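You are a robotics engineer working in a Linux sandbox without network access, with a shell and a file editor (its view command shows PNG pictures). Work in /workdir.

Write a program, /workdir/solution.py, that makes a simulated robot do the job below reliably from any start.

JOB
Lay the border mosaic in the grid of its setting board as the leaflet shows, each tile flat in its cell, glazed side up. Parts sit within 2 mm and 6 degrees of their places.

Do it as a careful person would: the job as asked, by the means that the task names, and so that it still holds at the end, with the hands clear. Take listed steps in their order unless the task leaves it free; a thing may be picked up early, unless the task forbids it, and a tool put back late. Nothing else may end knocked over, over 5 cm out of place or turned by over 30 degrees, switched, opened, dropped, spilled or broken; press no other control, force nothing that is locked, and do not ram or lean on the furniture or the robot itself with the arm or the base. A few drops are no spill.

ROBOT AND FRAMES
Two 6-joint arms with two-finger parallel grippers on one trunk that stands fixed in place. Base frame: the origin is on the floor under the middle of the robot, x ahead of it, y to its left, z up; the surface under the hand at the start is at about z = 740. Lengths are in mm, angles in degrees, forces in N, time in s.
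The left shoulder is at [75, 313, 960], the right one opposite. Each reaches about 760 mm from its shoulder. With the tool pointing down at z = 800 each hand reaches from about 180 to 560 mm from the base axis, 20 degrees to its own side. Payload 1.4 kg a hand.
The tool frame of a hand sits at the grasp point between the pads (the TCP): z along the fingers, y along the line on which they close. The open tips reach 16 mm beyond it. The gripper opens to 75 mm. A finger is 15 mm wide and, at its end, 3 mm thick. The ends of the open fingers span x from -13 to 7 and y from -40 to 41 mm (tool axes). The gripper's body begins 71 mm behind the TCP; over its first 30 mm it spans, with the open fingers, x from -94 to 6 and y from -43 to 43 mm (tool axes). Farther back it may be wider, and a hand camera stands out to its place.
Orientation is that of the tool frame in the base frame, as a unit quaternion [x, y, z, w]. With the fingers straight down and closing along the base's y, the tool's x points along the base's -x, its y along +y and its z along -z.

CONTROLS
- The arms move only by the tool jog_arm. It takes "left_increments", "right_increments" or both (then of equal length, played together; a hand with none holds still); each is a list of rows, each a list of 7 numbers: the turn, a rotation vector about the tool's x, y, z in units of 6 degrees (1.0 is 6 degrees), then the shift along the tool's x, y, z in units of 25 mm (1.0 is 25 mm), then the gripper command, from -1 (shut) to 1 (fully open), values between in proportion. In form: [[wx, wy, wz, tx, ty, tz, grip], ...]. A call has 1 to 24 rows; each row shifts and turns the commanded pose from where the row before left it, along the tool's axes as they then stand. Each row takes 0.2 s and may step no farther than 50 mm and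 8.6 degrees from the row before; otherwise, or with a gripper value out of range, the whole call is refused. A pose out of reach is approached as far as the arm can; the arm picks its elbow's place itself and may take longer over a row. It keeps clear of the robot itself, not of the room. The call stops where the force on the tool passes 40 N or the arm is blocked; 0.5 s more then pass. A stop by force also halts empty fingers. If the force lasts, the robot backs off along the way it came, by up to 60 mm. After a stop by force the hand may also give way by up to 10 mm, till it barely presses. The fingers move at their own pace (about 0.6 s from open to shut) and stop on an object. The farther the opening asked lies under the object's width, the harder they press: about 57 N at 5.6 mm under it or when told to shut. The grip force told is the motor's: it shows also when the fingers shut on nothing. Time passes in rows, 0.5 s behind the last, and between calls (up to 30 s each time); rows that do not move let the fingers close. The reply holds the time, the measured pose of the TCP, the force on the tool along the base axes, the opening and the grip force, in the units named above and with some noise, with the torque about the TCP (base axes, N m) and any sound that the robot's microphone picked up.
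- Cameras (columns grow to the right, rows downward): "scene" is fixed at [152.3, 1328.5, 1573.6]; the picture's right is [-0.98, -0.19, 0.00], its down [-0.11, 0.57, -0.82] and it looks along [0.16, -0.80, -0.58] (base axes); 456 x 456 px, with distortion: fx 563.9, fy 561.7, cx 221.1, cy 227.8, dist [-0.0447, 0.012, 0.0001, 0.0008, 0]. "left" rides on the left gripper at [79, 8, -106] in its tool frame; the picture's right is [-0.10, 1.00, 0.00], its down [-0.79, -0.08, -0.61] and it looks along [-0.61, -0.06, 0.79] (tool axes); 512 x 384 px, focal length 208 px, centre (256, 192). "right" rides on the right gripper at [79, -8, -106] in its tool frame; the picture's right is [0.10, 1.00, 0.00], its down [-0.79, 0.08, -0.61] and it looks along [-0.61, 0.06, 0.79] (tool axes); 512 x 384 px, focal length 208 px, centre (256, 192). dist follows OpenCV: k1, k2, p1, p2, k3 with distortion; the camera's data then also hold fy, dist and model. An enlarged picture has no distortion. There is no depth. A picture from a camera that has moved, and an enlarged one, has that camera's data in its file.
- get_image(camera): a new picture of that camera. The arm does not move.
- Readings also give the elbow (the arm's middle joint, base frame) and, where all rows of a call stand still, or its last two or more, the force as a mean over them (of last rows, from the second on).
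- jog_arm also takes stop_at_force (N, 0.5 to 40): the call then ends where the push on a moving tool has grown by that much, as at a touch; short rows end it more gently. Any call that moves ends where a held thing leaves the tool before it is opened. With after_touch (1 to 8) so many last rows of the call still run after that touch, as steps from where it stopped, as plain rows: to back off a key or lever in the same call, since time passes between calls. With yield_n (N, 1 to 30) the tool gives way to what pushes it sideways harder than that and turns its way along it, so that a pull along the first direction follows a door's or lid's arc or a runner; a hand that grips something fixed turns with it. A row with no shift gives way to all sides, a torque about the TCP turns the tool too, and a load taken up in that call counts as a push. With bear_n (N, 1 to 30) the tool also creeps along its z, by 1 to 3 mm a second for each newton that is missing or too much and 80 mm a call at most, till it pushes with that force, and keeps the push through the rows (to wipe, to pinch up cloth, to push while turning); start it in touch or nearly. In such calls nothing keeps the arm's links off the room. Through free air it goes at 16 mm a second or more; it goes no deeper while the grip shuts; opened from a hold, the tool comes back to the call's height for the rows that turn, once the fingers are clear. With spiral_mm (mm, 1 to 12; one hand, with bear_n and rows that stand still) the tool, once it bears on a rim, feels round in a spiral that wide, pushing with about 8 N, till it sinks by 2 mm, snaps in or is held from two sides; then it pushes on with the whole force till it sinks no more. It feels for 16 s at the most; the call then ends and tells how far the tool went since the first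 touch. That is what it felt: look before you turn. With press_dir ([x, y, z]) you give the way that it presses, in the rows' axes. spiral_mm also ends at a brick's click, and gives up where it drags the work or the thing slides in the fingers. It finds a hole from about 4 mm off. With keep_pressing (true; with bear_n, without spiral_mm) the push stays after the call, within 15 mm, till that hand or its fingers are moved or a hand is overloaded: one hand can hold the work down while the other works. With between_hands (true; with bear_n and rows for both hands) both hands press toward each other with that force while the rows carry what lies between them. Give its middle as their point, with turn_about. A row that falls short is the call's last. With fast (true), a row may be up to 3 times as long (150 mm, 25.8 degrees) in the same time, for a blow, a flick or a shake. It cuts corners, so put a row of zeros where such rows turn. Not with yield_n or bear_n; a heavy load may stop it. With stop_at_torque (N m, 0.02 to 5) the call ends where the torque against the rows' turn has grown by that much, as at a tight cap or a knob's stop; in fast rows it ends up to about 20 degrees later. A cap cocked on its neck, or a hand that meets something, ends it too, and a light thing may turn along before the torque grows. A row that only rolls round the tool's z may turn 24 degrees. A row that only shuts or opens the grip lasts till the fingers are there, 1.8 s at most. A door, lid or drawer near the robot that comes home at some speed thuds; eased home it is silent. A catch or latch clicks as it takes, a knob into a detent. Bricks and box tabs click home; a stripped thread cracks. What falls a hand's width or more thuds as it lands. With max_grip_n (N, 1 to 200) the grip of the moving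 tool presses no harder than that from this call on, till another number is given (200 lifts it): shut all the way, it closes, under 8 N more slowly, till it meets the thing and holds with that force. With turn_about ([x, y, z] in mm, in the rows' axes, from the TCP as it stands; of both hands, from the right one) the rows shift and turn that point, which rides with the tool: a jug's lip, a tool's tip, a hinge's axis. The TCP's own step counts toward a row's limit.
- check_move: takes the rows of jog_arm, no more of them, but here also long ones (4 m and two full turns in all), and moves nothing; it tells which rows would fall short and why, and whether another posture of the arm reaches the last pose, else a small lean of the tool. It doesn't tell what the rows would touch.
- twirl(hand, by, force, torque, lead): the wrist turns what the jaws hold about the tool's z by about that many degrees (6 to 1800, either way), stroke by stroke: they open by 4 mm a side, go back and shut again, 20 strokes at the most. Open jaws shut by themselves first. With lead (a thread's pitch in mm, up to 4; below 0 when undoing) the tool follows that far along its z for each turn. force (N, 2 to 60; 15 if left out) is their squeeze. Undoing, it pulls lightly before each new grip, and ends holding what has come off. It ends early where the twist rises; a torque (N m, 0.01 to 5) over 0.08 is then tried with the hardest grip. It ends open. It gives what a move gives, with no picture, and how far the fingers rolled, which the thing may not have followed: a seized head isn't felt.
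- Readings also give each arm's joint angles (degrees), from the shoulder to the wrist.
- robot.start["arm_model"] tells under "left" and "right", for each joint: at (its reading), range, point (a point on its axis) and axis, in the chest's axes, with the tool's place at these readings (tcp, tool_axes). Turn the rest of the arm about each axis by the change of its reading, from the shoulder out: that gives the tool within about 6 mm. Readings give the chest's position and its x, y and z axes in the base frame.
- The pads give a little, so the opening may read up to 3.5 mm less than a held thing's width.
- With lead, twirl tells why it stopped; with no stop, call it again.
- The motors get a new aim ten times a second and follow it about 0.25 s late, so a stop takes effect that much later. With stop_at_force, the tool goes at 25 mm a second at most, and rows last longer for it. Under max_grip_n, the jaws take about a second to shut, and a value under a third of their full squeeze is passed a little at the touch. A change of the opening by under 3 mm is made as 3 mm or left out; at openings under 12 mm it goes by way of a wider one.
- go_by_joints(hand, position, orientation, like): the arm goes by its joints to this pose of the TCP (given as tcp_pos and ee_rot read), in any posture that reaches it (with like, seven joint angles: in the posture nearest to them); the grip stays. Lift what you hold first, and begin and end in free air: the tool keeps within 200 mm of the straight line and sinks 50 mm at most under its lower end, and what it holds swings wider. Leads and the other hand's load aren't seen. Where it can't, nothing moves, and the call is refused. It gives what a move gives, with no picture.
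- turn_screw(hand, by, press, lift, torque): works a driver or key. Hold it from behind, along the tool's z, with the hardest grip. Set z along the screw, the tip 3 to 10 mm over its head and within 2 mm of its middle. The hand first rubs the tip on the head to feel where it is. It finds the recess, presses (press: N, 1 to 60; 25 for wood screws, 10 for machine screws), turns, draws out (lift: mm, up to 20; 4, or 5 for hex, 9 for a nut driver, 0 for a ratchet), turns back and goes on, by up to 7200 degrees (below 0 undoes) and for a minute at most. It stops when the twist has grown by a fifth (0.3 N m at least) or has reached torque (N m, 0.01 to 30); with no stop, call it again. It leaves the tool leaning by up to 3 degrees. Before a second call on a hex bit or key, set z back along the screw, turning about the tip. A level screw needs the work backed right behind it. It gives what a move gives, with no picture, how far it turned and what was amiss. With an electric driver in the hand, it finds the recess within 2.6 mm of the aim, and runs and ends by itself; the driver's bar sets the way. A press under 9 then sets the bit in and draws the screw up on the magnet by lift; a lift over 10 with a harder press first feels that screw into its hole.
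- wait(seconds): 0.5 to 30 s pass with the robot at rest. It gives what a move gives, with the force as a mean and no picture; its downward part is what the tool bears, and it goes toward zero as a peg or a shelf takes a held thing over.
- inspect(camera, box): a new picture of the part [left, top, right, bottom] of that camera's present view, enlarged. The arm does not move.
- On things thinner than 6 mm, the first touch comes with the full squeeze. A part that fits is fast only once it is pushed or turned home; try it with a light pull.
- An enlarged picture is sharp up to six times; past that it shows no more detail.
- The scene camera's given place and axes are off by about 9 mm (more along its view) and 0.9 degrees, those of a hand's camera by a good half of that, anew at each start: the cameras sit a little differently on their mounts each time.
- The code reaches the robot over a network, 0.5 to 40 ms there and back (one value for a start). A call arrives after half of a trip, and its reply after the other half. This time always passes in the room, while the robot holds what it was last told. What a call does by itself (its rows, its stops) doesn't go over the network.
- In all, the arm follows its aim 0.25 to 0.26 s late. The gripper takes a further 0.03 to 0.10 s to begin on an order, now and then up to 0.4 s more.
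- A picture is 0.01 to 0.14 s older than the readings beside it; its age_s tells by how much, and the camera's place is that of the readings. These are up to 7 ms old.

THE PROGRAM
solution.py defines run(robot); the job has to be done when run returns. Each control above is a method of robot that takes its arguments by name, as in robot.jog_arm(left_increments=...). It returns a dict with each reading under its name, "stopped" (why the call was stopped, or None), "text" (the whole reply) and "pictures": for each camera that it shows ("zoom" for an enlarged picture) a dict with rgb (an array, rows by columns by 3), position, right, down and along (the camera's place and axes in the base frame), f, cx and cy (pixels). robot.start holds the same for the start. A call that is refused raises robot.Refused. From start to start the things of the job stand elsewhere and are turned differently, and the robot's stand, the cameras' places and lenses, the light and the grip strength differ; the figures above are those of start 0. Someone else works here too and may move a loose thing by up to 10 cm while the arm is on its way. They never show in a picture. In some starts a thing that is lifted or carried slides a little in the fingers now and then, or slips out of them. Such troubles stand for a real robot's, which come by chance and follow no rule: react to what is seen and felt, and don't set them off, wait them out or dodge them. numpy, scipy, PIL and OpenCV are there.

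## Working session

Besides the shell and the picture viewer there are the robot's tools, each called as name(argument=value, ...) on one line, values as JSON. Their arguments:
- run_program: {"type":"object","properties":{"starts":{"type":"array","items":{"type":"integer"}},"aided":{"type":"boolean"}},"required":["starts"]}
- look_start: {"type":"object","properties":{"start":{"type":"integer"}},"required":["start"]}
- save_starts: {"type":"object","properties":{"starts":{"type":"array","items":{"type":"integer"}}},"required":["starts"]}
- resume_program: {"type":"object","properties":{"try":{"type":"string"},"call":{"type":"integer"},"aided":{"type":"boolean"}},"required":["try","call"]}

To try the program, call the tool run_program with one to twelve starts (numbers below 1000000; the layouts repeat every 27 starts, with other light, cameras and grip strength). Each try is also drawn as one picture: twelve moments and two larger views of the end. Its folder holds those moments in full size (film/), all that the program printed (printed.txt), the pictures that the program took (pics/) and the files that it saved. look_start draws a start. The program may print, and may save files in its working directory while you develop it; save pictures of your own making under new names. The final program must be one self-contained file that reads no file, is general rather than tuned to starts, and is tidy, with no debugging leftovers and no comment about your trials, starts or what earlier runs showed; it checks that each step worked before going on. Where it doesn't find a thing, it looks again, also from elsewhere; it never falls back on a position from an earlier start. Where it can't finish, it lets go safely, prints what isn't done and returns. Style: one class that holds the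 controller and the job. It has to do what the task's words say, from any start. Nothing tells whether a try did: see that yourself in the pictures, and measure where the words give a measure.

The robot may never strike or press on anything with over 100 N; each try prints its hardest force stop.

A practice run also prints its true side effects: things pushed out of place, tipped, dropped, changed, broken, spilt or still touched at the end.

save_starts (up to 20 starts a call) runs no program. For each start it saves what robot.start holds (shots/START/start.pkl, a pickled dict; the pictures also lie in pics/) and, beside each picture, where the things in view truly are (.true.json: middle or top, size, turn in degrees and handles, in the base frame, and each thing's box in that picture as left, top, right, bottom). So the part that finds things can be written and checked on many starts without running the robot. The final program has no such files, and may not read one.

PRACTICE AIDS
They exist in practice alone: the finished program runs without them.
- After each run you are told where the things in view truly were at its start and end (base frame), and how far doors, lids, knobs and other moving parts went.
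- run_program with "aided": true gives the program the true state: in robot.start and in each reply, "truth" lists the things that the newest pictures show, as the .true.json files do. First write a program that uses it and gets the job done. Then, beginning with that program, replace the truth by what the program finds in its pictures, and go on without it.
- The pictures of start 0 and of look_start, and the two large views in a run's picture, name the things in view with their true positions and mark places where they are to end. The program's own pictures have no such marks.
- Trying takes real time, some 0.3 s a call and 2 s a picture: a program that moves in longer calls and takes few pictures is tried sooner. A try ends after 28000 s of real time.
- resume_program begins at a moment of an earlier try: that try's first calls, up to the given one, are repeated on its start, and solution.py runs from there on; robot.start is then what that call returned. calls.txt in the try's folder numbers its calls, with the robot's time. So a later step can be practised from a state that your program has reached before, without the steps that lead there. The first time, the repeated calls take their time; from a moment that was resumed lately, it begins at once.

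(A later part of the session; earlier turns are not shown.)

```bash
cd /workdir && ls && wc -l src/*.py dev/*.py && cat build.sh && cat src/a_geom.py
```

```text
build.sh
dev
pics
runs
shots
solution.py
src
start0
   179 src/a_geom.py
   359 src/b_vision.py
   188 src/c_arm.py
   774 src/d_ctrl.py
    48 dev/base.py
   107 dev/boardfit0.py
    45 dev/calfit.py
    37 dev/dbg.py
    40 dev/e10.py
    21 dev/e11.py
    17 dev/e12.py
    19 dev/e13.py
    14 dev/e14.py
    22 dev/e15.py
    20 dev/e16.py
    46 dev/e9.py
    14 dev/ed.py
     8 dev/full.py
    34 dev/kin.py
    19 dev/lash.py
    35 dev/lib.py
     8 dev/micro.py
    15 dev/sheet.py
    14 dev/t1.py
    23 dev/t10.py
     6 dev/t11.py
    23 dev/t12.py
    19 dev/t13.py
    20 dev/t14.py
    11 dev/t15.py
     8 dev/t2.py
    15 dev/t3.py
    12 dev/t4.py
    19 dev/t5.py
    29 dev/t6.py
    31 dev/t7.py
    19 dev/t8.py
    17 dev/t9.py
    67 dev/vis0.py
  2402 total
#!/bin/bash
cd /workdir; cat src/[a-y]_*.py dev/dbg.py "$@" > solution.py; python3 -m pyflakes solution.py 2>/dev/null; python3 -c "import solution"
"""Lays the border mosaic into the grid of its setting board.

Lengths are in mm and angles in degrees. Poses are 4 x 4 matrices. The frame of a tile sits in the
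middle of its underside; that of the board in the middle of its grid, with x along it and z up.
"""
from itertools import product
from types import SimpleNamespace as Record

import cv2
import numpy as np
from numpy.linalg import inv, norm
from scipy.ndimage import gaussian_filter1d, map_coordinates, maximum_filter1d
from scipy.optimize import least_squares
from scipy.spatial.transform import Rotation


# ------------------------------------------------------------------------------------ geometry

def pose(rotation=np.eye(3), position=(0, 0, 0)):
    matrix = np.eye(4)
    matrix[:3, :3], matrix[:3, 3] = rotation, np.ravel(position)
    return matrix


def shift(x=0, y=0, z=0):
    return pose(position=(x, y, z))


def turn(axis, angle):
    c, s = np.cos(np.radians(angle)), np.sin(np.radians(angle))
    i, j = {"x": (1, 2), "y": (2, 0), "z": (0, 1)}[axis]
    matrix = np.eye(4)
    matrix[i, i], matrix[i, j], matrix[j, i], matrix[j, j] = c, -s, s, c
    return matrix


def to_vector(matrix):
    """A pose as its position and rotation vector."""
    return np.r_[matrix[:3, 3], Rotation.from_matrix(matrix[:3, :3]).as_rotvec(degrees=True)]


def from_vector(vector):
    return pose(cv2.Rodrigues(np.radians(vector[3:]))[0], vector[:3])


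def apply(matrix, points):
    return np.asarray(points) @ matrix[:3, :3].T + matrix[:3, 3]


def unit(vectors):
    return vectors / (norm(vectors, axis=-1, keepdims=True) + 1e-12)


def heading(vector):
    return np.degrees(np.arctan2(vector[1], vector[0]))


def slope(matrix):
    """The angle between a frame's z and the vertical."""
    return np.degrees(np.arccos(np.clip(matrix[2, 2], -1, 1)))


def level(matrix, z):
    """The frame laid flat at height z."""
    return shift(*matrix[:2, 3], z) @ turn("z", heading(matrix[:, 0]))


def at_height(points, z):
    return np.c_[points, np.full(len(points), z)]


def outward(outline):
    """The outward normals of the sides of a counter-clockwise outline."""
    along = unit(np.roll(outline, -1, 0) - outline)
    return np.c_[along[:, 1], -along[:, 0]]


def inset(outline, margin):
    after = outward(outline)
    before = np.roll(after, 1, 0)
    return outline - margin * (before + after) / (1 + (before * after).sum(1))[:, None]


def rectangle(length, width):
    return np.array([[-1, -1], [1, -1], [1, 1], [-1, 1]]) * [length / 2, width / 2]


def project(view, points):
    """The pixels of points that are given in the camera's frame."""
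    return view.centre + view.f * points[..., :2] / np.maximum(points[..., 2:], 1)


def backproject(view, eye, pixels, z):
    """Where the rays through these pixels meet the height z."""
    rays = at_height((np.reshape(pixels, (-1, 2)) - view.centre) / view.f, 1) @ eye[:3, :3].T
    return eye[:3, 3] + rays * ((z - eye[2, 3]) / np.minimum(rays[:, 2], -1e-3))[:, None]


def sample(channel, pixels):
    return map_coordinates(channel, [pixels[..., 1] - 0.5, pixels[..., 0] - 0.5], order=1, mode="nearest")


def in_picture(view, pixels, margin):
    return ((pixels > margin) & (pixels < np.array(view.rgb.shape[1::-1]) - margin)).all(-1)


# ------------------------------------------------------------------------------------ the mosaic

JOINT, RIB_WIDTH, RIB_CREST, RIB_HEIGHT, BOARD_THICKNESS = 3.0, 2.0, 0.7, 4.0, 22.0
GRID, BOARD = (282.0, 97.0), (322.0, 137.0)
BISCUIT, INLAY = 2.5, 0.5


def tile_kind(name, colour, cell, height=11.0, bevel=0.8, turns=(0, 180)):
    """A kind of tile, from the middle lines of the ribs round its cell."""
    cell = np.array(cell, float)
    outline = inset(cell, JOINT / 2)
    moments = cv2.moments(outline.astype(np.float32))
    middle = np.array([moments["m10"], moments["m01"]]) / moments["m00"]
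    outline = outline - middle
    rings = np.array([at_height(inset(outline, margin), z) for margin, z in
                      ((0, 0), (0, BISCUIT), (0, height - bevel), (0.3 * bevel, height - 0.3 * bevel),
                       (bevel, height))])
    return Record(name=name, colour=colour, cell=cell - middle, middle=middle, outline=outline, rings=rings,
                  height=height, shallow=min(height - bevel - 3, 6.5), turns=turns,
                  radius=norm(outline, axis=1).max(),
                  rim=np.linspace(rings[0], np.roll(rings[0], 1, 0), 6, endpoint=False).reshape(-1, 3))


LOZENGE = tile_kind("lozenge", "black", [(24, 0), (0, 33.5), (-24, 0), (0, -33.5)])
WHITE = tile_kind("white corner", "white", [(24, 0), (0, -33.5), (38, -33.5), (38, 0)], turns=(0,))
YELLOW = tile_kind("yellow corner", "yellow", [(24, 0), (38, 0), (38, 33.5), (0, 33.5)], turns=(0,))
WIDE = tile_kind("wide bar", "blue", rectangle(27, 67))
NARROW = tile_kind("narrow bar", "grey", rectangle(19, 67))
PENCIL = tile_kind("pencil", "black", rectangle(141, 15), height=14.0, bevel=4.0)

# The leaflet's steps in their order: the kind of tile, and x, y and turn of each of its cells.
STEPS = [(LOZENGE, [(-76, 0, 0), (65, 0, 0)]),
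         (WHITE, list(product((-76, 65), [0], (0, 180)))),
         (YELLOW, list(product((-76, 65), [0], (0, 180)))),
         (WIDE, [(-127.5, 0, 0), (13.5, 0, 0)]),
         (NARROW, [(-28.5, 0, 0), (-9.5, 0, 0), (112.5, 0, 0), (131.5, 0, 0)]),
         (PENCIL, list(product((-70.5, 70.5), (-41, 41), [0])))]
KINDS = [kind for kind, _ in STEPS]


def make_cells():
    return [Record(kind=kind, pose=shift(x, y) @ turn("z", angle) @ shift(*kind.middle), tile=None,
                   seated=False) for kind, places in STEPS for x, y, angle in places]


def nearest_target(cell):
    """Of the poses in which a tile fits its cell, the one nearest to that of the tile there."""
    return min((cell.pose @ turn("z", angle) for angle in cell.kind.turns),
               key=lambda target: norm(to_vector(inv(cell.tile) @ target)[3:]))


def rib_samples():
    """Points on the middle lines of the ribs, away from crossings, and the ribs' directions."""
    points, directions = [], []
    for cell in make_cells():
        corners = apply(cell.pose, at_height(cell.kind.cell, RIB_HEIGHT / 4))
        for a, b in zip(corners, np.roll(corners, -1, 0)):
            for distance in np.arange(0, norm(b - a), 0.5):
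                points.append(a + unit(b - a) * distance)
                directions.append(unit(b - a))
    points, directions = np.array(points), np.array(directions)
    free, kept = np.ones(len(points), bool), []
    for i in range(len(points)):
        if free[i]:
            distance = norm(points - points[i], axis=1)
            if (abs(directions[distance < 4] @ directions[i]) > 0.99).all():
                kept.append(i)
                free &= distance > 2.4
    return points[kept], directions[kept]


RIB_POINTS, RIB_DIRECTIONS = rib_samples()
```

```bash
cd /workdir && cat src/b_vision.py
```

```text
# ------------------------------------------------------------------------------------ fitting

def hidden_by(kind, tile, eye, points):
    """Which points lie behind or in a tile, seen from the point eye."""
    local = inv(tile)
    eye, rays = apply(local, eye), apply(local, points) - apply(local, eye)
    sides = outward(kind.outline)
    normals = np.r_[at_height(sides, 0), [[0, 0, 1], [0, 0, -1]]]
    limits = np.r_[(sides * kind.outline).sum(1), kind.height, 0]
    speed = rays @ normals.T + 1e-12
    when = (limits - normals @ eye) / speed
    enter, leave = np.where(speed < 0, when, 0).max(1), np.where(speed > 0, when, 1).min(1)
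    return enter < np.minimum(leave, 1)


def across(view, seen, points, directions):
    """For points on lines of a thing: pixels, the lines' directions and normals, pixels per mm."""
    local = apply(seen, points)
    pixels = project(view, local)
    along = unit(project(view, apply(seen, points + 0.1 * directions)) - pixels)
    return pixels, along, along[:, ::-1] * [-1, 1], view.f / np.maximum(local[:, 2], 1)


def pixel_jacobian(view, seen, points, normals):
    """How far the points' pixels go along the normals as the thing moves in its own frame."""
    local = apply(seen, points)
    pull = np.c_[normals, -(normals * local[:, :2]).sum(1) / local[:, 2]] * view.f / local[:, 2:] @ seen[:3, :3]
    return np.c_[pull, np.radians(np.cross(points, pull))]


def adjust(view, seen, points, normals, targets, weights, noise, prior, spread):
    """Moves a thing's pose in the camera till its points lie on the lines found in the picture.

    Returns the pose, the misses in pixels and the pose's covariance in the thing's own frame.
    """
    stiffness = np.diag(1 / np.square(spread))
    for _ in range(4):
        miss = targets - (project(view, apply(seen, points)) * normals).sum(1)
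        jacobian = pixel_jacobian(view, seen, points, normals)
        weight = weights / noise ** 2 / (1 + (miss / noise) ** 2) ** 2
        covariance = inv(jacobian.T @ (jacobian * weight[:, None]) + stiffness)
        step = covariance @ (jacobian.T @ (miss * weight) + stiffness @ to_vector(inv(seen) @ prior))
        seen = seen @ from_vector(step)
    return seen, miss, covariance


def orange(view):
    return (view.rgb[..., 0] - view.rgb[..., 1]) / (view.rgb[..., 0] + 25) > 0.15


def fit_ribs(view, seen, spread, reaches, visible=slice(None), pivot=(0, 0, 0), prior=None):
    """Refines the board's pose in the camera on its ribs, searching less far round by round."""
    redness = view.rgb[..., 0] - view.rgb[..., 1]
    points, directions = RIB_POINTS[visible], RIB_DIRECTIONS[visible]
    sight = inv(seen)[:3, 3] - points
    steepness = sight[:, 2] / (abs(np.cross(directions, sight)[:, 2]) + 1e-6)
    middle = np.maximum(RIB_HEIGHT / 2 - (RIB_WIDTH - RIB_CREST) / 4 * steepness, RIB_HEIGHT / 4)
    points = np.c_[points[:, :2], middle] - pivot
    prior = (seen if prior is None else prior) @ shift(*pivot)
    seen = seen @ shift(*pivot)
    for reach in reaches:
        pixels, along, normals, scale = across(view, seen, points, directions)
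        offsets = np.linspace(-1, 1, 41) * ((reach + 2.0) * scale + 1.5)[:, None]
        line = pixels[:, None] + offsets[..., None] * normals[:, None]
        profile = sum(sample(redness, line + (k * scale[:, None] * along)[:, None]) for k in (-0.7, 0, 0.7)) / 3
        floor = np.percentile(profile, 15, axis=1, keepdims=True)
        peak = profile.max(1, keepdims=True) - floor
        mass = np.clip((profile - floor) / (peak + 1e-3) - 0.25, 0, 0.4)
        shown = in_picture(view, pixels, 6)
        good = shown & (peak[:, 0] > 15) & (mass[:, 0] == 0) & (mass[:, -1] == 0)
        if good.sum() < 8:
            return None
        targets = (pixels * normals).sum(1) + (mass * offsets).sum(1) / (mass.sum(1) + 1e-9)
        seen, miss, covariance = adjust(view, seen, points[good], normals[good], targets[good], 1.0,
                                        0.25 * reach * scale[good] + 0.1, prior, spread)
    matched = (abs(miss) < 0.25 * scale[good] + 0.15).sum()
    return Record(pose=seen @ shift(*-np.array(pivot)), matched=matched, share=matched / shown.sum(),
                  covariance=covariance)


def search_ribs(view, seen, reach):
    """The board's pose in the camera, from a guess that may be off by reach."""
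    distance = cv2.distanceTransform((~orange(view)).astype(np.uint8), cv2.DIST_L2, 3)
    steps = np.arange(-reach, reach + 1, 2.0)
    moves = at_height(np.array(list(product(steps, steps))), 0)
    guesses = []
    for angle, z in product((-4, -2, 0, 2, 4), (-reach / 2, 0, reach / 2)):
        turned = seen @ turn("z", angle) @ shift(z=z)
        local = apply(turned, RIB_POINTS[::4] + moves[:, None])
        pixels = project(view, local)
        near = np.maximum(1 - sample(distance, pixels) * local[..., 2] / view.f / 3, 0)
        scores = (near * in_picture(view, pixels, 0)).sum(1)
        guesses.append((scores.max(), turned @ shift(*moves[scores.argmax()])))
    guesses.sort(key=lambda guess: -guess[0])
    fits = [fit_ribs(view, guess, [10, 10, 10, 3, 3, 3], (4, 4, 3, 3, 2, 1.5, 1, 1)) for _, guess in guesses[:3]]
    return max(filter(None, fits), key=lambda fit: fit.matched, default=None)


def grid_pixels(view):
    """The pixels of the largest orange thing in a picture."""
    mask = orange(view)
    count, labels = cv2.connectedComponents(cv2.dilate(mask.astype(np.uint8), np.ones((5, 5))))
    rows, columns = np.nonzero(mask & (labels == np.bincount(labels[mask], minlength=count).argmax()))
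    return np.c_[columns, rows] + 0.5


def find_grid(view, eye, z):
    """The board's pose in a camera that sees all four corners of the grid."""
    pixels = grid_pixels(view)
    if len(pixels) < 200:
        return None
    points = backproject(view, eye, pixels, z)[:, :2]
    _, size, angle = cv2.minAreaRect(points.astype(np.float32))
    lens = np.array([[view.f, 0, view.centre[0]], [0, view.f, view.centre[1]], [0, 0, 1]])
    fits = []
    for flip in (0, 180):
        local = points @ turn("z", angle + flip + 90 * (size[1] > size[0]))[:2, :2]
        corners = pixels[(local @ rectangle(2, 2).T).argmax(0)]
        model = at_height(rectangle(*GRID), RIB_HEIGHT / 2)
        _, rotation, position = cv2.solvePnP(model, corners, lens, None, flags=cv2.SOLVEPNP_SQPNP)
        fits.append(search_ribs(view, pose(cv2.Rodrigues(rotation)[0], position), 6))
    best = max(filter(None, fits), key=lambda fit: fit.matched, default=None)
    return best if best and best.matched > 0.7 * len(RIB_POINTS) else None


def finger_apex(view, near, radius):
    """The pixel of the end of the dark finger that reaches up to within radius of the pixel near."""
    brightness = cv2.GaussianBlur(view.rgb.max(2), (0, 0), 0.8)
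    height, width = brightness.shape
    left, right = np.clip([near[0] - radius, near[0] + radius], 0, width).astype(int)
    top, bottom = np.clip([near[1] - radius, near[1] + 2 * radius], 0, height).astype(int)
    patch = brightness[top:bottom, left:right]
    limit = (np.percentile(patch[-10:], 5) + np.median(patch[:len(patch) // 3])) / 2
    count, labels = cv2.connectedComponents((patch < limit).astype(np.uint8))
    finger = labels == 1 + np.bincount(labels[-1], minlength=count + 1)[1:].argmax()
    rows, columns = np.nonzero(finger)
    if len(rows) < 100 or rows.min() == 0:
        return None
    end = rows < rows.min() + 0.008 * view.f
    return np.array([left + columns[end].mean(), top + rows[end].mean()]) + 0.5


def tile_edges(kind, view, seen):
    """Middles, directions and half lengths of short pieces of the edges that a camera sees of a tile."""
    eye, rings, edges = inv(seen)[:3, 3], kind.rings, []
    rise = np.diff(rings, axis=0)
    facing = (unit(np.cross(np.roll(rings[1:], -1, 1) - rings[1:], rise)) * unit(eye - rings[1:])).sum(2)
    for i, j in zip(range(4), (1, 2, 3, 0)):
        pixels, _, normals, _ = across(view, seen, rings[:, [i, j]].mean(1), unit(rings[:, j] - rings[:, i]))
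        places = []
        for ring, place, shown in zip(rings, pixels @ normals[0], [*(facing[:, i] > 0), True]):
            if shown and all(abs(place - other) > 2.5 for other in places):
                places.append(place)
                edges.append((ring[i], ring[j]))
        if max(facing[0, i], facing[0, j]) > 0.1:
            edges.append((rings[0, j], rings[2, j]))
        if kind is LOZENGE:
            edges.append(tuple(at_height(kind.outline[[i, j]] * INLAY, kind.height)))
    pieces = []
    for a, b in edges:
        count = int(np.ceil(norm(b - a) / 5))
        half = (norm(b - a) - 1) / count / 2
        pieces += [(*(a + unit(b - a) * (0.5 + (2 * k + 1) * half)), *unit(b - a), half) for k in range(count)]
    pieces = np.array(pieces)
    return pieces[:, :3], pieces[:, 3:6], pieces[:, 6]


def edge_candidates(view, seen, points, directions, halves, reach):
    """The strongest steps in colour across each piece of an edge: offsets in pixels and strengths."""
    _, _, normals, scale = across(view, seen, points, directions)
    spread = np.linspace(-0.85, 0.85, 7)[:, None, None] * halves[:, None] * directions
    offsets = np.arange(-1, 1, 0.5 / (reach * scale.max() + 3)) * (reach * scale.max() + 3)
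    line = project(view, apply(seen, points + spread))[:, :, None] + offsets[:, None] * normals[:, None]
    profile = np.stack([sample(view.rgb[..., c], line).mean(0) for c in range(3)], -1)
    step = 2 * gaussian_filter1d(profile, 1.6, axis=1, order=1, mode="nearest")
    step = np.sqrt((step ** 2).mean(-1) + 4 * step.var(-1))
    before, middle, after = step[:, :-2], step[:, 1:-1], step[:, 2:]
    peaks = np.where((middle > before) & (middle >= after), middle, 0)
    places = offsets[1:-1] + 0.25 * (before - after) / np.minimum(before - 2 * middle + after, -1e-6)
    halo = peaks < 0.3 * maximum_filter1d(peaks, 15, axis=1)
    peaks = np.where(halo, 0, peaks)
    best = np.argsort(-peaks, axis=1)[:, :8]
    peaks = np.take_along_axis(peaks, best, 1)
    return np.take_along_axis(places, best, 1), peaks ** 2 / (peaks ** 2 + 9)


def edge_evidence(view, kind, tile, spread, neighbours, floor):
    """For the edges of a tile in one view: how they move with its pose, and the steps in colour near them."""
    seen = inv(view.eye) @ tile
    points, directions, halves = tile_edges(kind, view, seen)
    pixels, places = project(view, apply(seen, points)), apply(tile, points)
    usable = in_picture(view, pixels, 8) & (sample(view.blocked, pixels) == 0) & (places[:, 2] > floor)
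    for other, place in neighbours:
        usable &= ~hidden_by(other, place, view.eye[:3, 3], places)
    if not usable.any():
        return None
    points, directions, halves = points[usable], directions[usable], halves[usable]
    _, _, normals, scale = across(view, seen, points, directions)
    jacobian = pixel_jacobian(view, seen, points, normals)
    reach = 0.6 + 2.2 * (norm(jacobian @ spread.T, axis=1) / scale).max()
    return jacobian, scale, *edge_candidates(view, seen, points, directions, halves, reach)


def likely_errors(tile, frame, sizes):
    """Shifts along and turns about the axes of a frame, as rows in the tile's own frame."""
    return np.diag(sizes) @ np.kron(np.eye(2), frame[:3, :3].T @ tile[:3, :3])


def fit_tile(views, kind, prior, spread, neighbours=(), floor=-np.inf):
    """A tile's pose from its edges above the floor in some views; the rows of spread are the prior's errors."""
    tile, random, stiffness = prior, np.random.default_rng(0), inv(spread.T @ spread)
    for share, starts in ((1.0, 200), (0.4, 60), (0.1, 10), (0.0, 1)):
        evidence = list(filter(None, (edge_evidence(view, kind, tile, share * spread, neighbours, floor)
                                      for view in views)))
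        if sum(len(part[0]) for part in evidence) < 8:
            return Record(pose=prior, score=0)
        jacobian, scale, places, strength = map(np.concatenate, zip(*evidence))
        home = to_vector(inv(tile) @ prior)
        trials = random.normal(size=(starts, len(spread))) @ spread * share * np.linspace(0, 1.2, starts)[:, None]
        for blur in np.geomspace(0.14 + 0.5 * share, 0.12, 8):
            noise = np.hypot(blur * scale, 0.3)
            miss = places - (trials @ jacobian.T)[..., None]
            match = strength * np.exp(-0.5 * (miss / noise[:, None]) ** 2)
            weight = match / (match.sum(2, keepdims=True) + 0.25) / noise[:, None] ** 2
            system = np.einsum("sn,ni,nj->sij", weight.sum(2), jacobian, jacobian, optimize=True) + stiffness
            pull = (weight * miss).sum(2) @ jacobian + (home - trials) @ stiffness
            trials = trials + np.linalg.solve(system, pull[..., None])[..., 0]
        support = match.max(2).sum(1)
        best = (support - 0.5 * ((trials - home) @ stiffness * (trials - home)).sum(1)).argmax()
        tile = tile @ from_vector(trials[best])
    return Record(pose=tile, score=support[best] / len(scale))


# ------------------------------------------------------------------------------------ colours

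# For each surface, against the table round it: log(G/R), log(G/B), and the range of log(G).
SURFACES = {"table": (0, 0, -0.45, 0.4), "board": (-0.09, -0.10, -0.45, 0.05), "rib": (-0.6, 0.35, -1.0, 0.0),
            "white": (-0.08, -0.11, 0.15, 0.9), "yellow": (-0.18, 0.15, -0.1, 0.6), "blue": (0.07, -0.29, -0.3, 0.4),
            "grey": (-0.03, -0.145, -0.4, 0.1), "black": (-0.07, -0.13, -3.0, -0.55)}


def log_colours(rgb, blur):
    red, green, blue = np.log(cv2.GaussianBlur(rgb, (0, 0), blur) + 4).transpose(2, 0, 1)
    return np.dstack([green - red, green - blue, green])


def table_colour(rgb, blocked):
    """The table's colour in a camera: a set step greener than the grey of the fingers."""
    colours = log_colours(rgb, 1.5)
    guess = np.median(colours[blocked > 0], axis=0) + [0.09, 0.10, 0]
    for _ in range(3):
        alike = (norm(colours[..., :2] - guess[:2], axis=2) < 0.04) & (blocked == 0)
        guess = np.median(colours[alike], axis=0) if alike.sum() > 2000 else guess
    return guess


def classify(view, table):
    """A mask for each kind of surface; the gripper's pixels are in none."""
    colours = log_colours(view.rgb, 0.7 * np.sqrt(view.f / 208)) - table.astype(np.float32)
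    green = ((norm(colours[..., :2], axis=2) < 0.04) & (view.blocked == 0)).astype(np.float32)
    small = cv2.resize(np.dstack([green * colours[..., 2], green]), None, fx=0.125, fy=0.125,
                       interpolation=cv2.INTER_AREA)
    light, weight = cv2.resize(cv2.GaussianBlur(small, (0, 0), view.f / 80), green.shape[::-1]).transpose(2, 0, 1)
    light = colours[..., 2] - light / (weight + 0.01)
    misfit = [(colours[..., 0] - a) ** 2 + (colours[..., 1] - b) ** 2 + ((light - np.clip(light, low, high)) / 3) ** 2
              for a, b, low, high in SURFACES.values()]
    nearest = np.argmin(misfit, axis=0)
    return {name: (nearest == i) & (view.blocked == 0) for i, name in enumerate(SURFACES)}


def silhouette(view, points):
    """The pixels that the hull of some points covers."""
    mask = np.zeros(view.rgb.shape[:2], np.uint8)
    local = apply(inv(view.eye), points)
    if (local[:, 2] > 10).sum() > 2:
        cv2.fillConvexPoly(mask, cv2.convexHull(np.int32(project(view, local[local[:, 2] > 10]))), 1)
    return mask > 0


def from_above(view, image, origin, size, step):
    """An image as seen from straight above, on a raster that starts at the frame origin."""
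    lens = np.array([[view.f, 0, view.centre[0] - 0.5], [0, view.f, view.centre[1] - 0.5], [0, 0, 1]])
    warp = lens @ (inv(view.eye) @ origin)[:3, [0, 1, 3]] * [step, step, 1]
    flat = cv2.warpPerspective(image.astype(np.float32), warp, size, flags=cv2.INTER_LINEAR | cv2.WARP_INVERSE_MAP)
    return flat * (warp[2, 0] * np.arange(size[0]) + warp[2, 1] * np.arange(size[1])[:, None] + warp[2, 2] > 0)


def match_tile(view, evidence, colour, kind, near, reach):
    """The flat pose within reach of the point near in which a tile best fits the evidence.

    That is 1 where a pixel shows a thing, -1 where it shows the ground, and 0 where it tells nothing.
    """
    step = 1.5
    half = int((kind.radius + 18) / step)
    middle = half + int(reach / step)
    origin, size = shift(*near) @ shift(-middle * step, -middle * step, kind.height), (2 * middle + 1,) * 2
    evidence, colour = (from_above(view, image, origin, size, step) for image in (evidence, colour))
    ray = near - view.eye[:3, 3]
    foot = ray[:2] * kind.height / ray[2] * 0.8

    def stamp(points):
        image = np.zeros((2 * half + 1,) * 2, np.uint8)
        hull = cv2.convexHull(np.int32((points / step + half) * 16))
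        return cv2.fillConvexPoly(image, hull, 1, shift=4).astype(np.float32)

    best = Record(score=-2)
    for angle in np.arange(0, 360 / len(kind.turns), 150 / kind.radius):
        top = kind.outline @ turn("z", -angle)[:2, :2]
        face, whole = stamp(inset(top, 1.5 + (kind is PENCIL))), stamp(np.r_[top, top + foot])
        ring = cv2.dilate(whole, np.ones((7, 7))) - whole
        scores = cv2.matchTemplate(evidence, face / face.sum() - ring / ring.sum(), cv2.TM_CCORR) / 2
        row, column = np.unravel_index(scores.argmax(), scores.shape)
        if scores.max() > best.score:
            place = apply(origin, [(column + half) * step, (row + half) * step, -kind.height])
            share = (colour[row:row + 2 * half + 1, column:column + 2 * half + 1] * face).sum() / face.sum()
            best = Record(kind=kind, score=scores.max(), pose=shift(*place) @ turn("z", angle), colour=share)
    return best


def overlap(first, second):
    """The area that two tiles share, seen from above."""
    outlines = [apply(tile.pose, tile.kind.rings[0])[:, :2].astype(np.float32) for tile in (first, second)]
    return cv2.intersectConvexConvex(*outlines)[0]


def find_tiles(view, masks, ignored, z):
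    """The tiles that lie flat on the table at height z and show nearly whole in a picture."""
    things = ~masks["table"] & (view.blocked == 0) & ~ignored
    evidence = things.astype(np.float32) - masks["table"]
    count, labels = cv2.connectedComponents(things.astype(np.uint8))
    found = []
    for label in np.flatnonzero(np.bincount(labels.ravel(), minlength=count)[1:] > 20) + 1:
        rows, columns = np.nonzero(labels == label)
        points = backproject(view, view.eye, np.c_[columns, rows] + 0.5, z + 8)
        middle = np.r_[points[:, :2].mean(0), z]
        distance, extent = norm(middle - view.eye[:3, 3]), norm(points - middle, axis=1).max()
        if distance > 1.9 * (view.eye[2, 3] - z) or not 15 < extent < 150:
            continue
        for kind in KINDS:
            if extent > 0.6 * kind.radius and masks[kind.colour][rows, columns].mean() > 0.1:
                tile = match_tile(view, evidence, masks[kind.colour], kind, middle, max(extent - kind.radius, 0) + 12)
                shown = share_in_view(view, tile)
                tile.range = distance * (1 if shown == 1 else 2)
                if tile.score > 0.72 and tile.colour > 0.25 and shown > 0.7:
                    found.append(tile)
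    kept = []
    for tile in sorted(found, key=lambda tile: -tile.score - 0.3 * tile.colour):
        if all(overlap(tile, other) < 100 for other in kept):
            kept.append(tile)
    return kept


def share_in_view(view, tile):
    """How much of the rim of a tile a picture shows."""
    rim = inset(tile.kind.outline, -4)
    rim = np.linspace(rim, np.roll(rim, 1, 0), 5).reshape(-1, 2)
    pixels = project(view, apply(inv(view.eye) @ tile.pose, at_height(rim, 6)))
    return (in_picture(view, pixels, 1) & (sample(view.blocked, pixels) == 0)).mean()
```

```bash
cd /workdir && cat src/c_arm.py
```

```text
# ------------------------------------------------------------------------------------ the arm

DOWN = pose(np.diag([-1.0, 1.0, -1.0]))
FINGER_REACH, FULL_OPENING = 16.0, 75.0


def read_pose(reply, side):
    return pose(Rotation.from_quat(reply[side + "_ee_rot"]).as_matrix(), reply[side + "_tcp_pos"])


def camera_pose(picture):
    axes = np.array([picture["right"], picture["down"], picture["along"]]).T
    return pose(Rotation.from_matrix(axes).as_matrix(), picture["position"])


def make_arm(start, side):
    """An arm with its links, as complex numbers (radius, height) at pitch zero, and its state.

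    Its joints here are: bearing, shoulder, elbow, wrist pitch, wrist yaw and roll.
    """
    model, used = start["arm_model"][side], [0, 1, 3, 4, 5, 6]
    at, limits = np.array(model["at"])[used], np.array(model["range"])[used]
    points = np.array(model["point"])[used] + start["chest position"]
    axes = np.array(model["axis"])[used]
    tool = pose(Rotation.from_matrix(np.transpose(model["tool_axes"])).as_matrix(),
                np.add(model["tcp"], start["chest position"]))
    wrist = points[4] + axes[4] * ((points[5] - points[4]) @ axes[4])
    chain = apply(turn("z", -at[0] * axes[0, 2]), np.array([*points[1:4], wrist]) - points[0]) @ [1, 0, 1j]
    limits[0], limits[4] = np.sort(limits[0] * axes[0, 2]), limits[4] - 90
    read = read_pose(start, side)
    return Record(side=side, base=points[0], shoulder=chain[0], limits=limits, wrist=apply(inv(tool), wrist),
                  links=np.diff(chain) * np.exp(1j * np.radians(np.cumsum(at[1:4]))),
                  mount=inv(read) @ camera_pose(start["pictures"][side]), errors=np.zeros(12),
                  read=read, opening=FULL_OPENING, width=start[side + "_width"], load=None, swaying=False,
                  finger_marks=[])


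def forward(arm, joints):
    pitch = np.cumsum(joints[1:4])
    wrist = arm.shoulder + (arm.links * np.exp(-1j * np.radians(pitch))).sum()
    return (shift(*arm.base) @ turn("z", joints[0]) @ shift(wrist.real, 0, wrist.imag) @ turn("y", pitch[2] - 180)
            @ turn("x", joints[4]) @ turn("z", joints[5]) @ DOWN @ shift(*-arm.wrist))


def inverse(arm, tool):
    """The joints for a pose of the tool; the elbow is straight where the pose is too far."""
    offset = apply(tool, arm.wrist) - arm.base
    bearing = heading(offset)
    r = turn("z", -bearing) @ tool @ DOWN
    pitch = 180 + np.degrees(np.arctan2(r[0, 2], r[2, 2]))
    yaw, roll = np.degrees([np.arcsin(np.clip(-r[1, 2], -1, 1)), np.arctan2(r[1, 0], r[1, 1])])
    upper, fore, hand = arm.links
    span = norm(offset[:2]) + 1j * offset[2] - arm.shoulder - hand * np.exp(-1j * np.radians(pitch))
    bend = np.arccos(np.clip((abs(span) ** 2 - abs(upper) ** 2 - abs(fore) ** 2) / (2 * abs(upper * fore)), -1, 1))
    elbow = bend + np.angle(fore / upper)
    shoulder, elbow = np.degrees([np.angle((upper + fore * np.exp(-1j * elbow)) / span), elbow])
    return np.array([bearing, shoulder, elbow, pitch - shoulder - elbow, yaw, roll])


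def true_tool(arm, read=None):
    """Where the tool truly is when the motors read this pose."""
    return forward(arm, inverse(arm, arm.read if read is None else read) + arm.errors[:6])


def true_mount(arm):
    return arm.mount @ from_vector(arm.errors[6:])


def motor_joints(arm, tool):
    return inverse(arm, tool) - arm.errors[:6]


def joint_room(arm, tool):
    """How far the joint nearest to its limit is from it; the arm is never quite stretched."""
    joints = motor_joints(arm, tool)
    return min((joints - arm.limits[:, 0]).min(), (arm.limits[:, 1] - joints).min(), joints[2] - 30)


def steps_through(arm, goals, stride, swing):
    """Steps in the tool's frame that take it through these poses, on arcs round the arm's foot."""
    def polar(tool):
        offset = tool[:3, 3] - arm.base
        return np.array([norm(offset[:2]), heading(offset), offset[2]])

    steps, start = [], arm.read
    for goal in goals:
        goal = forward(arm, motor_joints(arm, goal))
        joints, places = [inverse(arm, start), inverse(arm, goal)], [polar(start), polar(goal)]
        count, excess = 0, 2
        while excess > 1:
            count = max(count + 1, int(count * excess))
            path = [pose(forward(arm, q)[:3, :3], arm.base + apply(turn("z", bearing), [r, 0, z]))
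                    for q, (r, bearing, z) in zip(np.linspace(*joints, count + 1), np.linspace(*places, count + 1))]
            leg = [inv(a) @ b for a, b in zip(path, path[1:])]
            excess = max(max(norm(v[:3]) / stride, norm(v[3:]) / swing) for v in map(to_vector, leg))
        steps += leg
        start = goal
    return steps


def rows_for(arm, steps):
    """Steps of the tool as the robot's controls take them."""
    grip = float(np.clip(2 * arm.opening / FULL_OPENING - 1, -1, 1))
    return {arm.side + "_increments": [[*(v[3:] / 6).tolist(), *(v[:3] / 25).tolist(), grip]
                                       for v in map(to_vector, steps)]}


def hand_pose(tip, yaw, lean=0):
    """The tool with the middle of its fingertips at tip, leaning the way its camera looks."""
    return shift(*tip) @ turn("z", yaw) @ turn("y", -lean) @ DOWN @ shift(z=-FINGER_REACH)


def tip_of(tool):
    return apply(tool, [0, 0, FINGER_REACH])


# A finger in slices: z, x from and to, and its thickness, in the tool's frame.
FINGER = np.array([[16, -6, 5, 3], [13, -9.5, 6, 3.5], [-4, -26, 6.5, 7.5], [-30, -50, 7, 19], [-55, -75, 7, 35]])


def finger_corners(opening, side):
    return np.array([[(x, side * (opening / 2 + y), z) for x, y in ((a, 0), (b, 0), (b, thick), (a, thick))]
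                     for z, a, b, thick in FINGER])


def gripper_mask(view, margin):
    """The pixels that the hand's own gripper covers."""
    body = np.array(list(product((-94, 12), (-60, 60), (-53, -85))))
    fingers = [finger_corners(view.width, side) for side in (-1, 1)]
    mask = np.zeros(view.rgb.shape[:2], np.uint8)
    for part in [body] + [finger[i:i + 2].reshape(-1, 3) for finger in fingers for i in range(len(FINGER) - 1)]:
        grown = (part[:, None] + margin * np.r_[np.eye(3), -np.eye(3)]).reshape(-1, 3)
        cv2.fillConvexPoly(mask, cv2.convexHull(np.int32(project(view, apply(inv(true_mount(view.arm)), grown)))), 1)
    return mask


def gripper_points(opening):
    """Points all over the fingers, the gripper's body, the camera and the wrist."""
    heights = np.array([16, 13, 10, 7, 4, 0, -6, -14, -30, -55])
    slices = np.array([np.interp(-heights, -FINGER[:, 0], column) for column in FINGER.T]).T
    fingers = [(x, side * (opening / 2 + y), z) for z, a, b, thick in slices
               for x, side, y in product(np.linspace(a, b, 5), (-1, 1), (0, thick))]
    return np.array([*fingers, *product((-94, -44, 6), (-45, 0, 45), (-71, -101)),
                     *product((65, 105), (-25, 25), (-95, -135)), *product((-125, 0), (-45, 45), (-150, -260))])


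def make_grasps(kind):
    """The ways to hold a tile between two parallel sides, the best ones first."""
    grasps, sides = [], outward(kind.outline)
    for i, normal in enumerate(sides):
        near, far = (np.roll(kind.outline, -k, 0)[:2] for k in (i, i + 2))
        width, along = (near[0] - far[0]) @ normal, normal[::-1] * [1, -1]
        if normal @ sides[i - 2] > -0.999 or width > FULL_OPENING - 10:
            continue
        middle = np.median(np.r_[near, far] @ along) * along + (near[0] @ normal - width / 2) * normal
        slides = (0, 20, -20, 40, -40) if kind is PENCIL else (0,)
        if len(kind.turns) == 1:
            slides = np.sign(middle @ along) * np.array([0, 3, 6])
        for height, lean, slide in product((3.5, kind.shallow), (0, 10, -10, 20, -20, 30, 40), slides):
            if slide and height == kind.shallow:
                continue
            tool = hand_pose([*middle + slide * along, 0], heading(along), lean)
            tool = tool @ shift(1.5 - lean / 10)
            tool = shift(z=height - apply(tool, finger_corners(width, 1)[0])[:, 2].min()) @ tool
            opening = min(width + 16, FULL_OPENING)
            grasps.append(Record(pose=tool, width=width, opening=opening, lean=lean, height=height,
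                                 cost=height + abs(lean) / 5 + abs(slide) / 10,
                                 opened=np.r_[gripper_points(opening), gripper_points(width + 4)],
                                 loosened=np.r_[gripper_points(width + 6), gripper_points(width - 1)]))
    return sorted(grasps, key=lambda grasp: grasp.cost)


GRASPS = {kind.name: make_grasps(kind) for kind in KINDS}


def outside(outline, frame, points):
    """How far points lie outside an outline that is given in a frame, seen from above."""
    sides = outward(outline)
    return (apply(inv(level(frame, 0)), points)[..., :2] @ sides.T - (sides * outline).sum(1)).max(-1)


def overhang(kind, tile):
    """How far a tile, whose pose is given in its cell's frame, is beyond its place at the worst side."""
    moved = apply(tile, kind.rings[0])[:, :2] - kind.outline
    sides = outward(kind.outline)
    return max((moved * sides).sum(1).max(), (np.roll(moved, -1, 0) * sides).sum(1).max())
```

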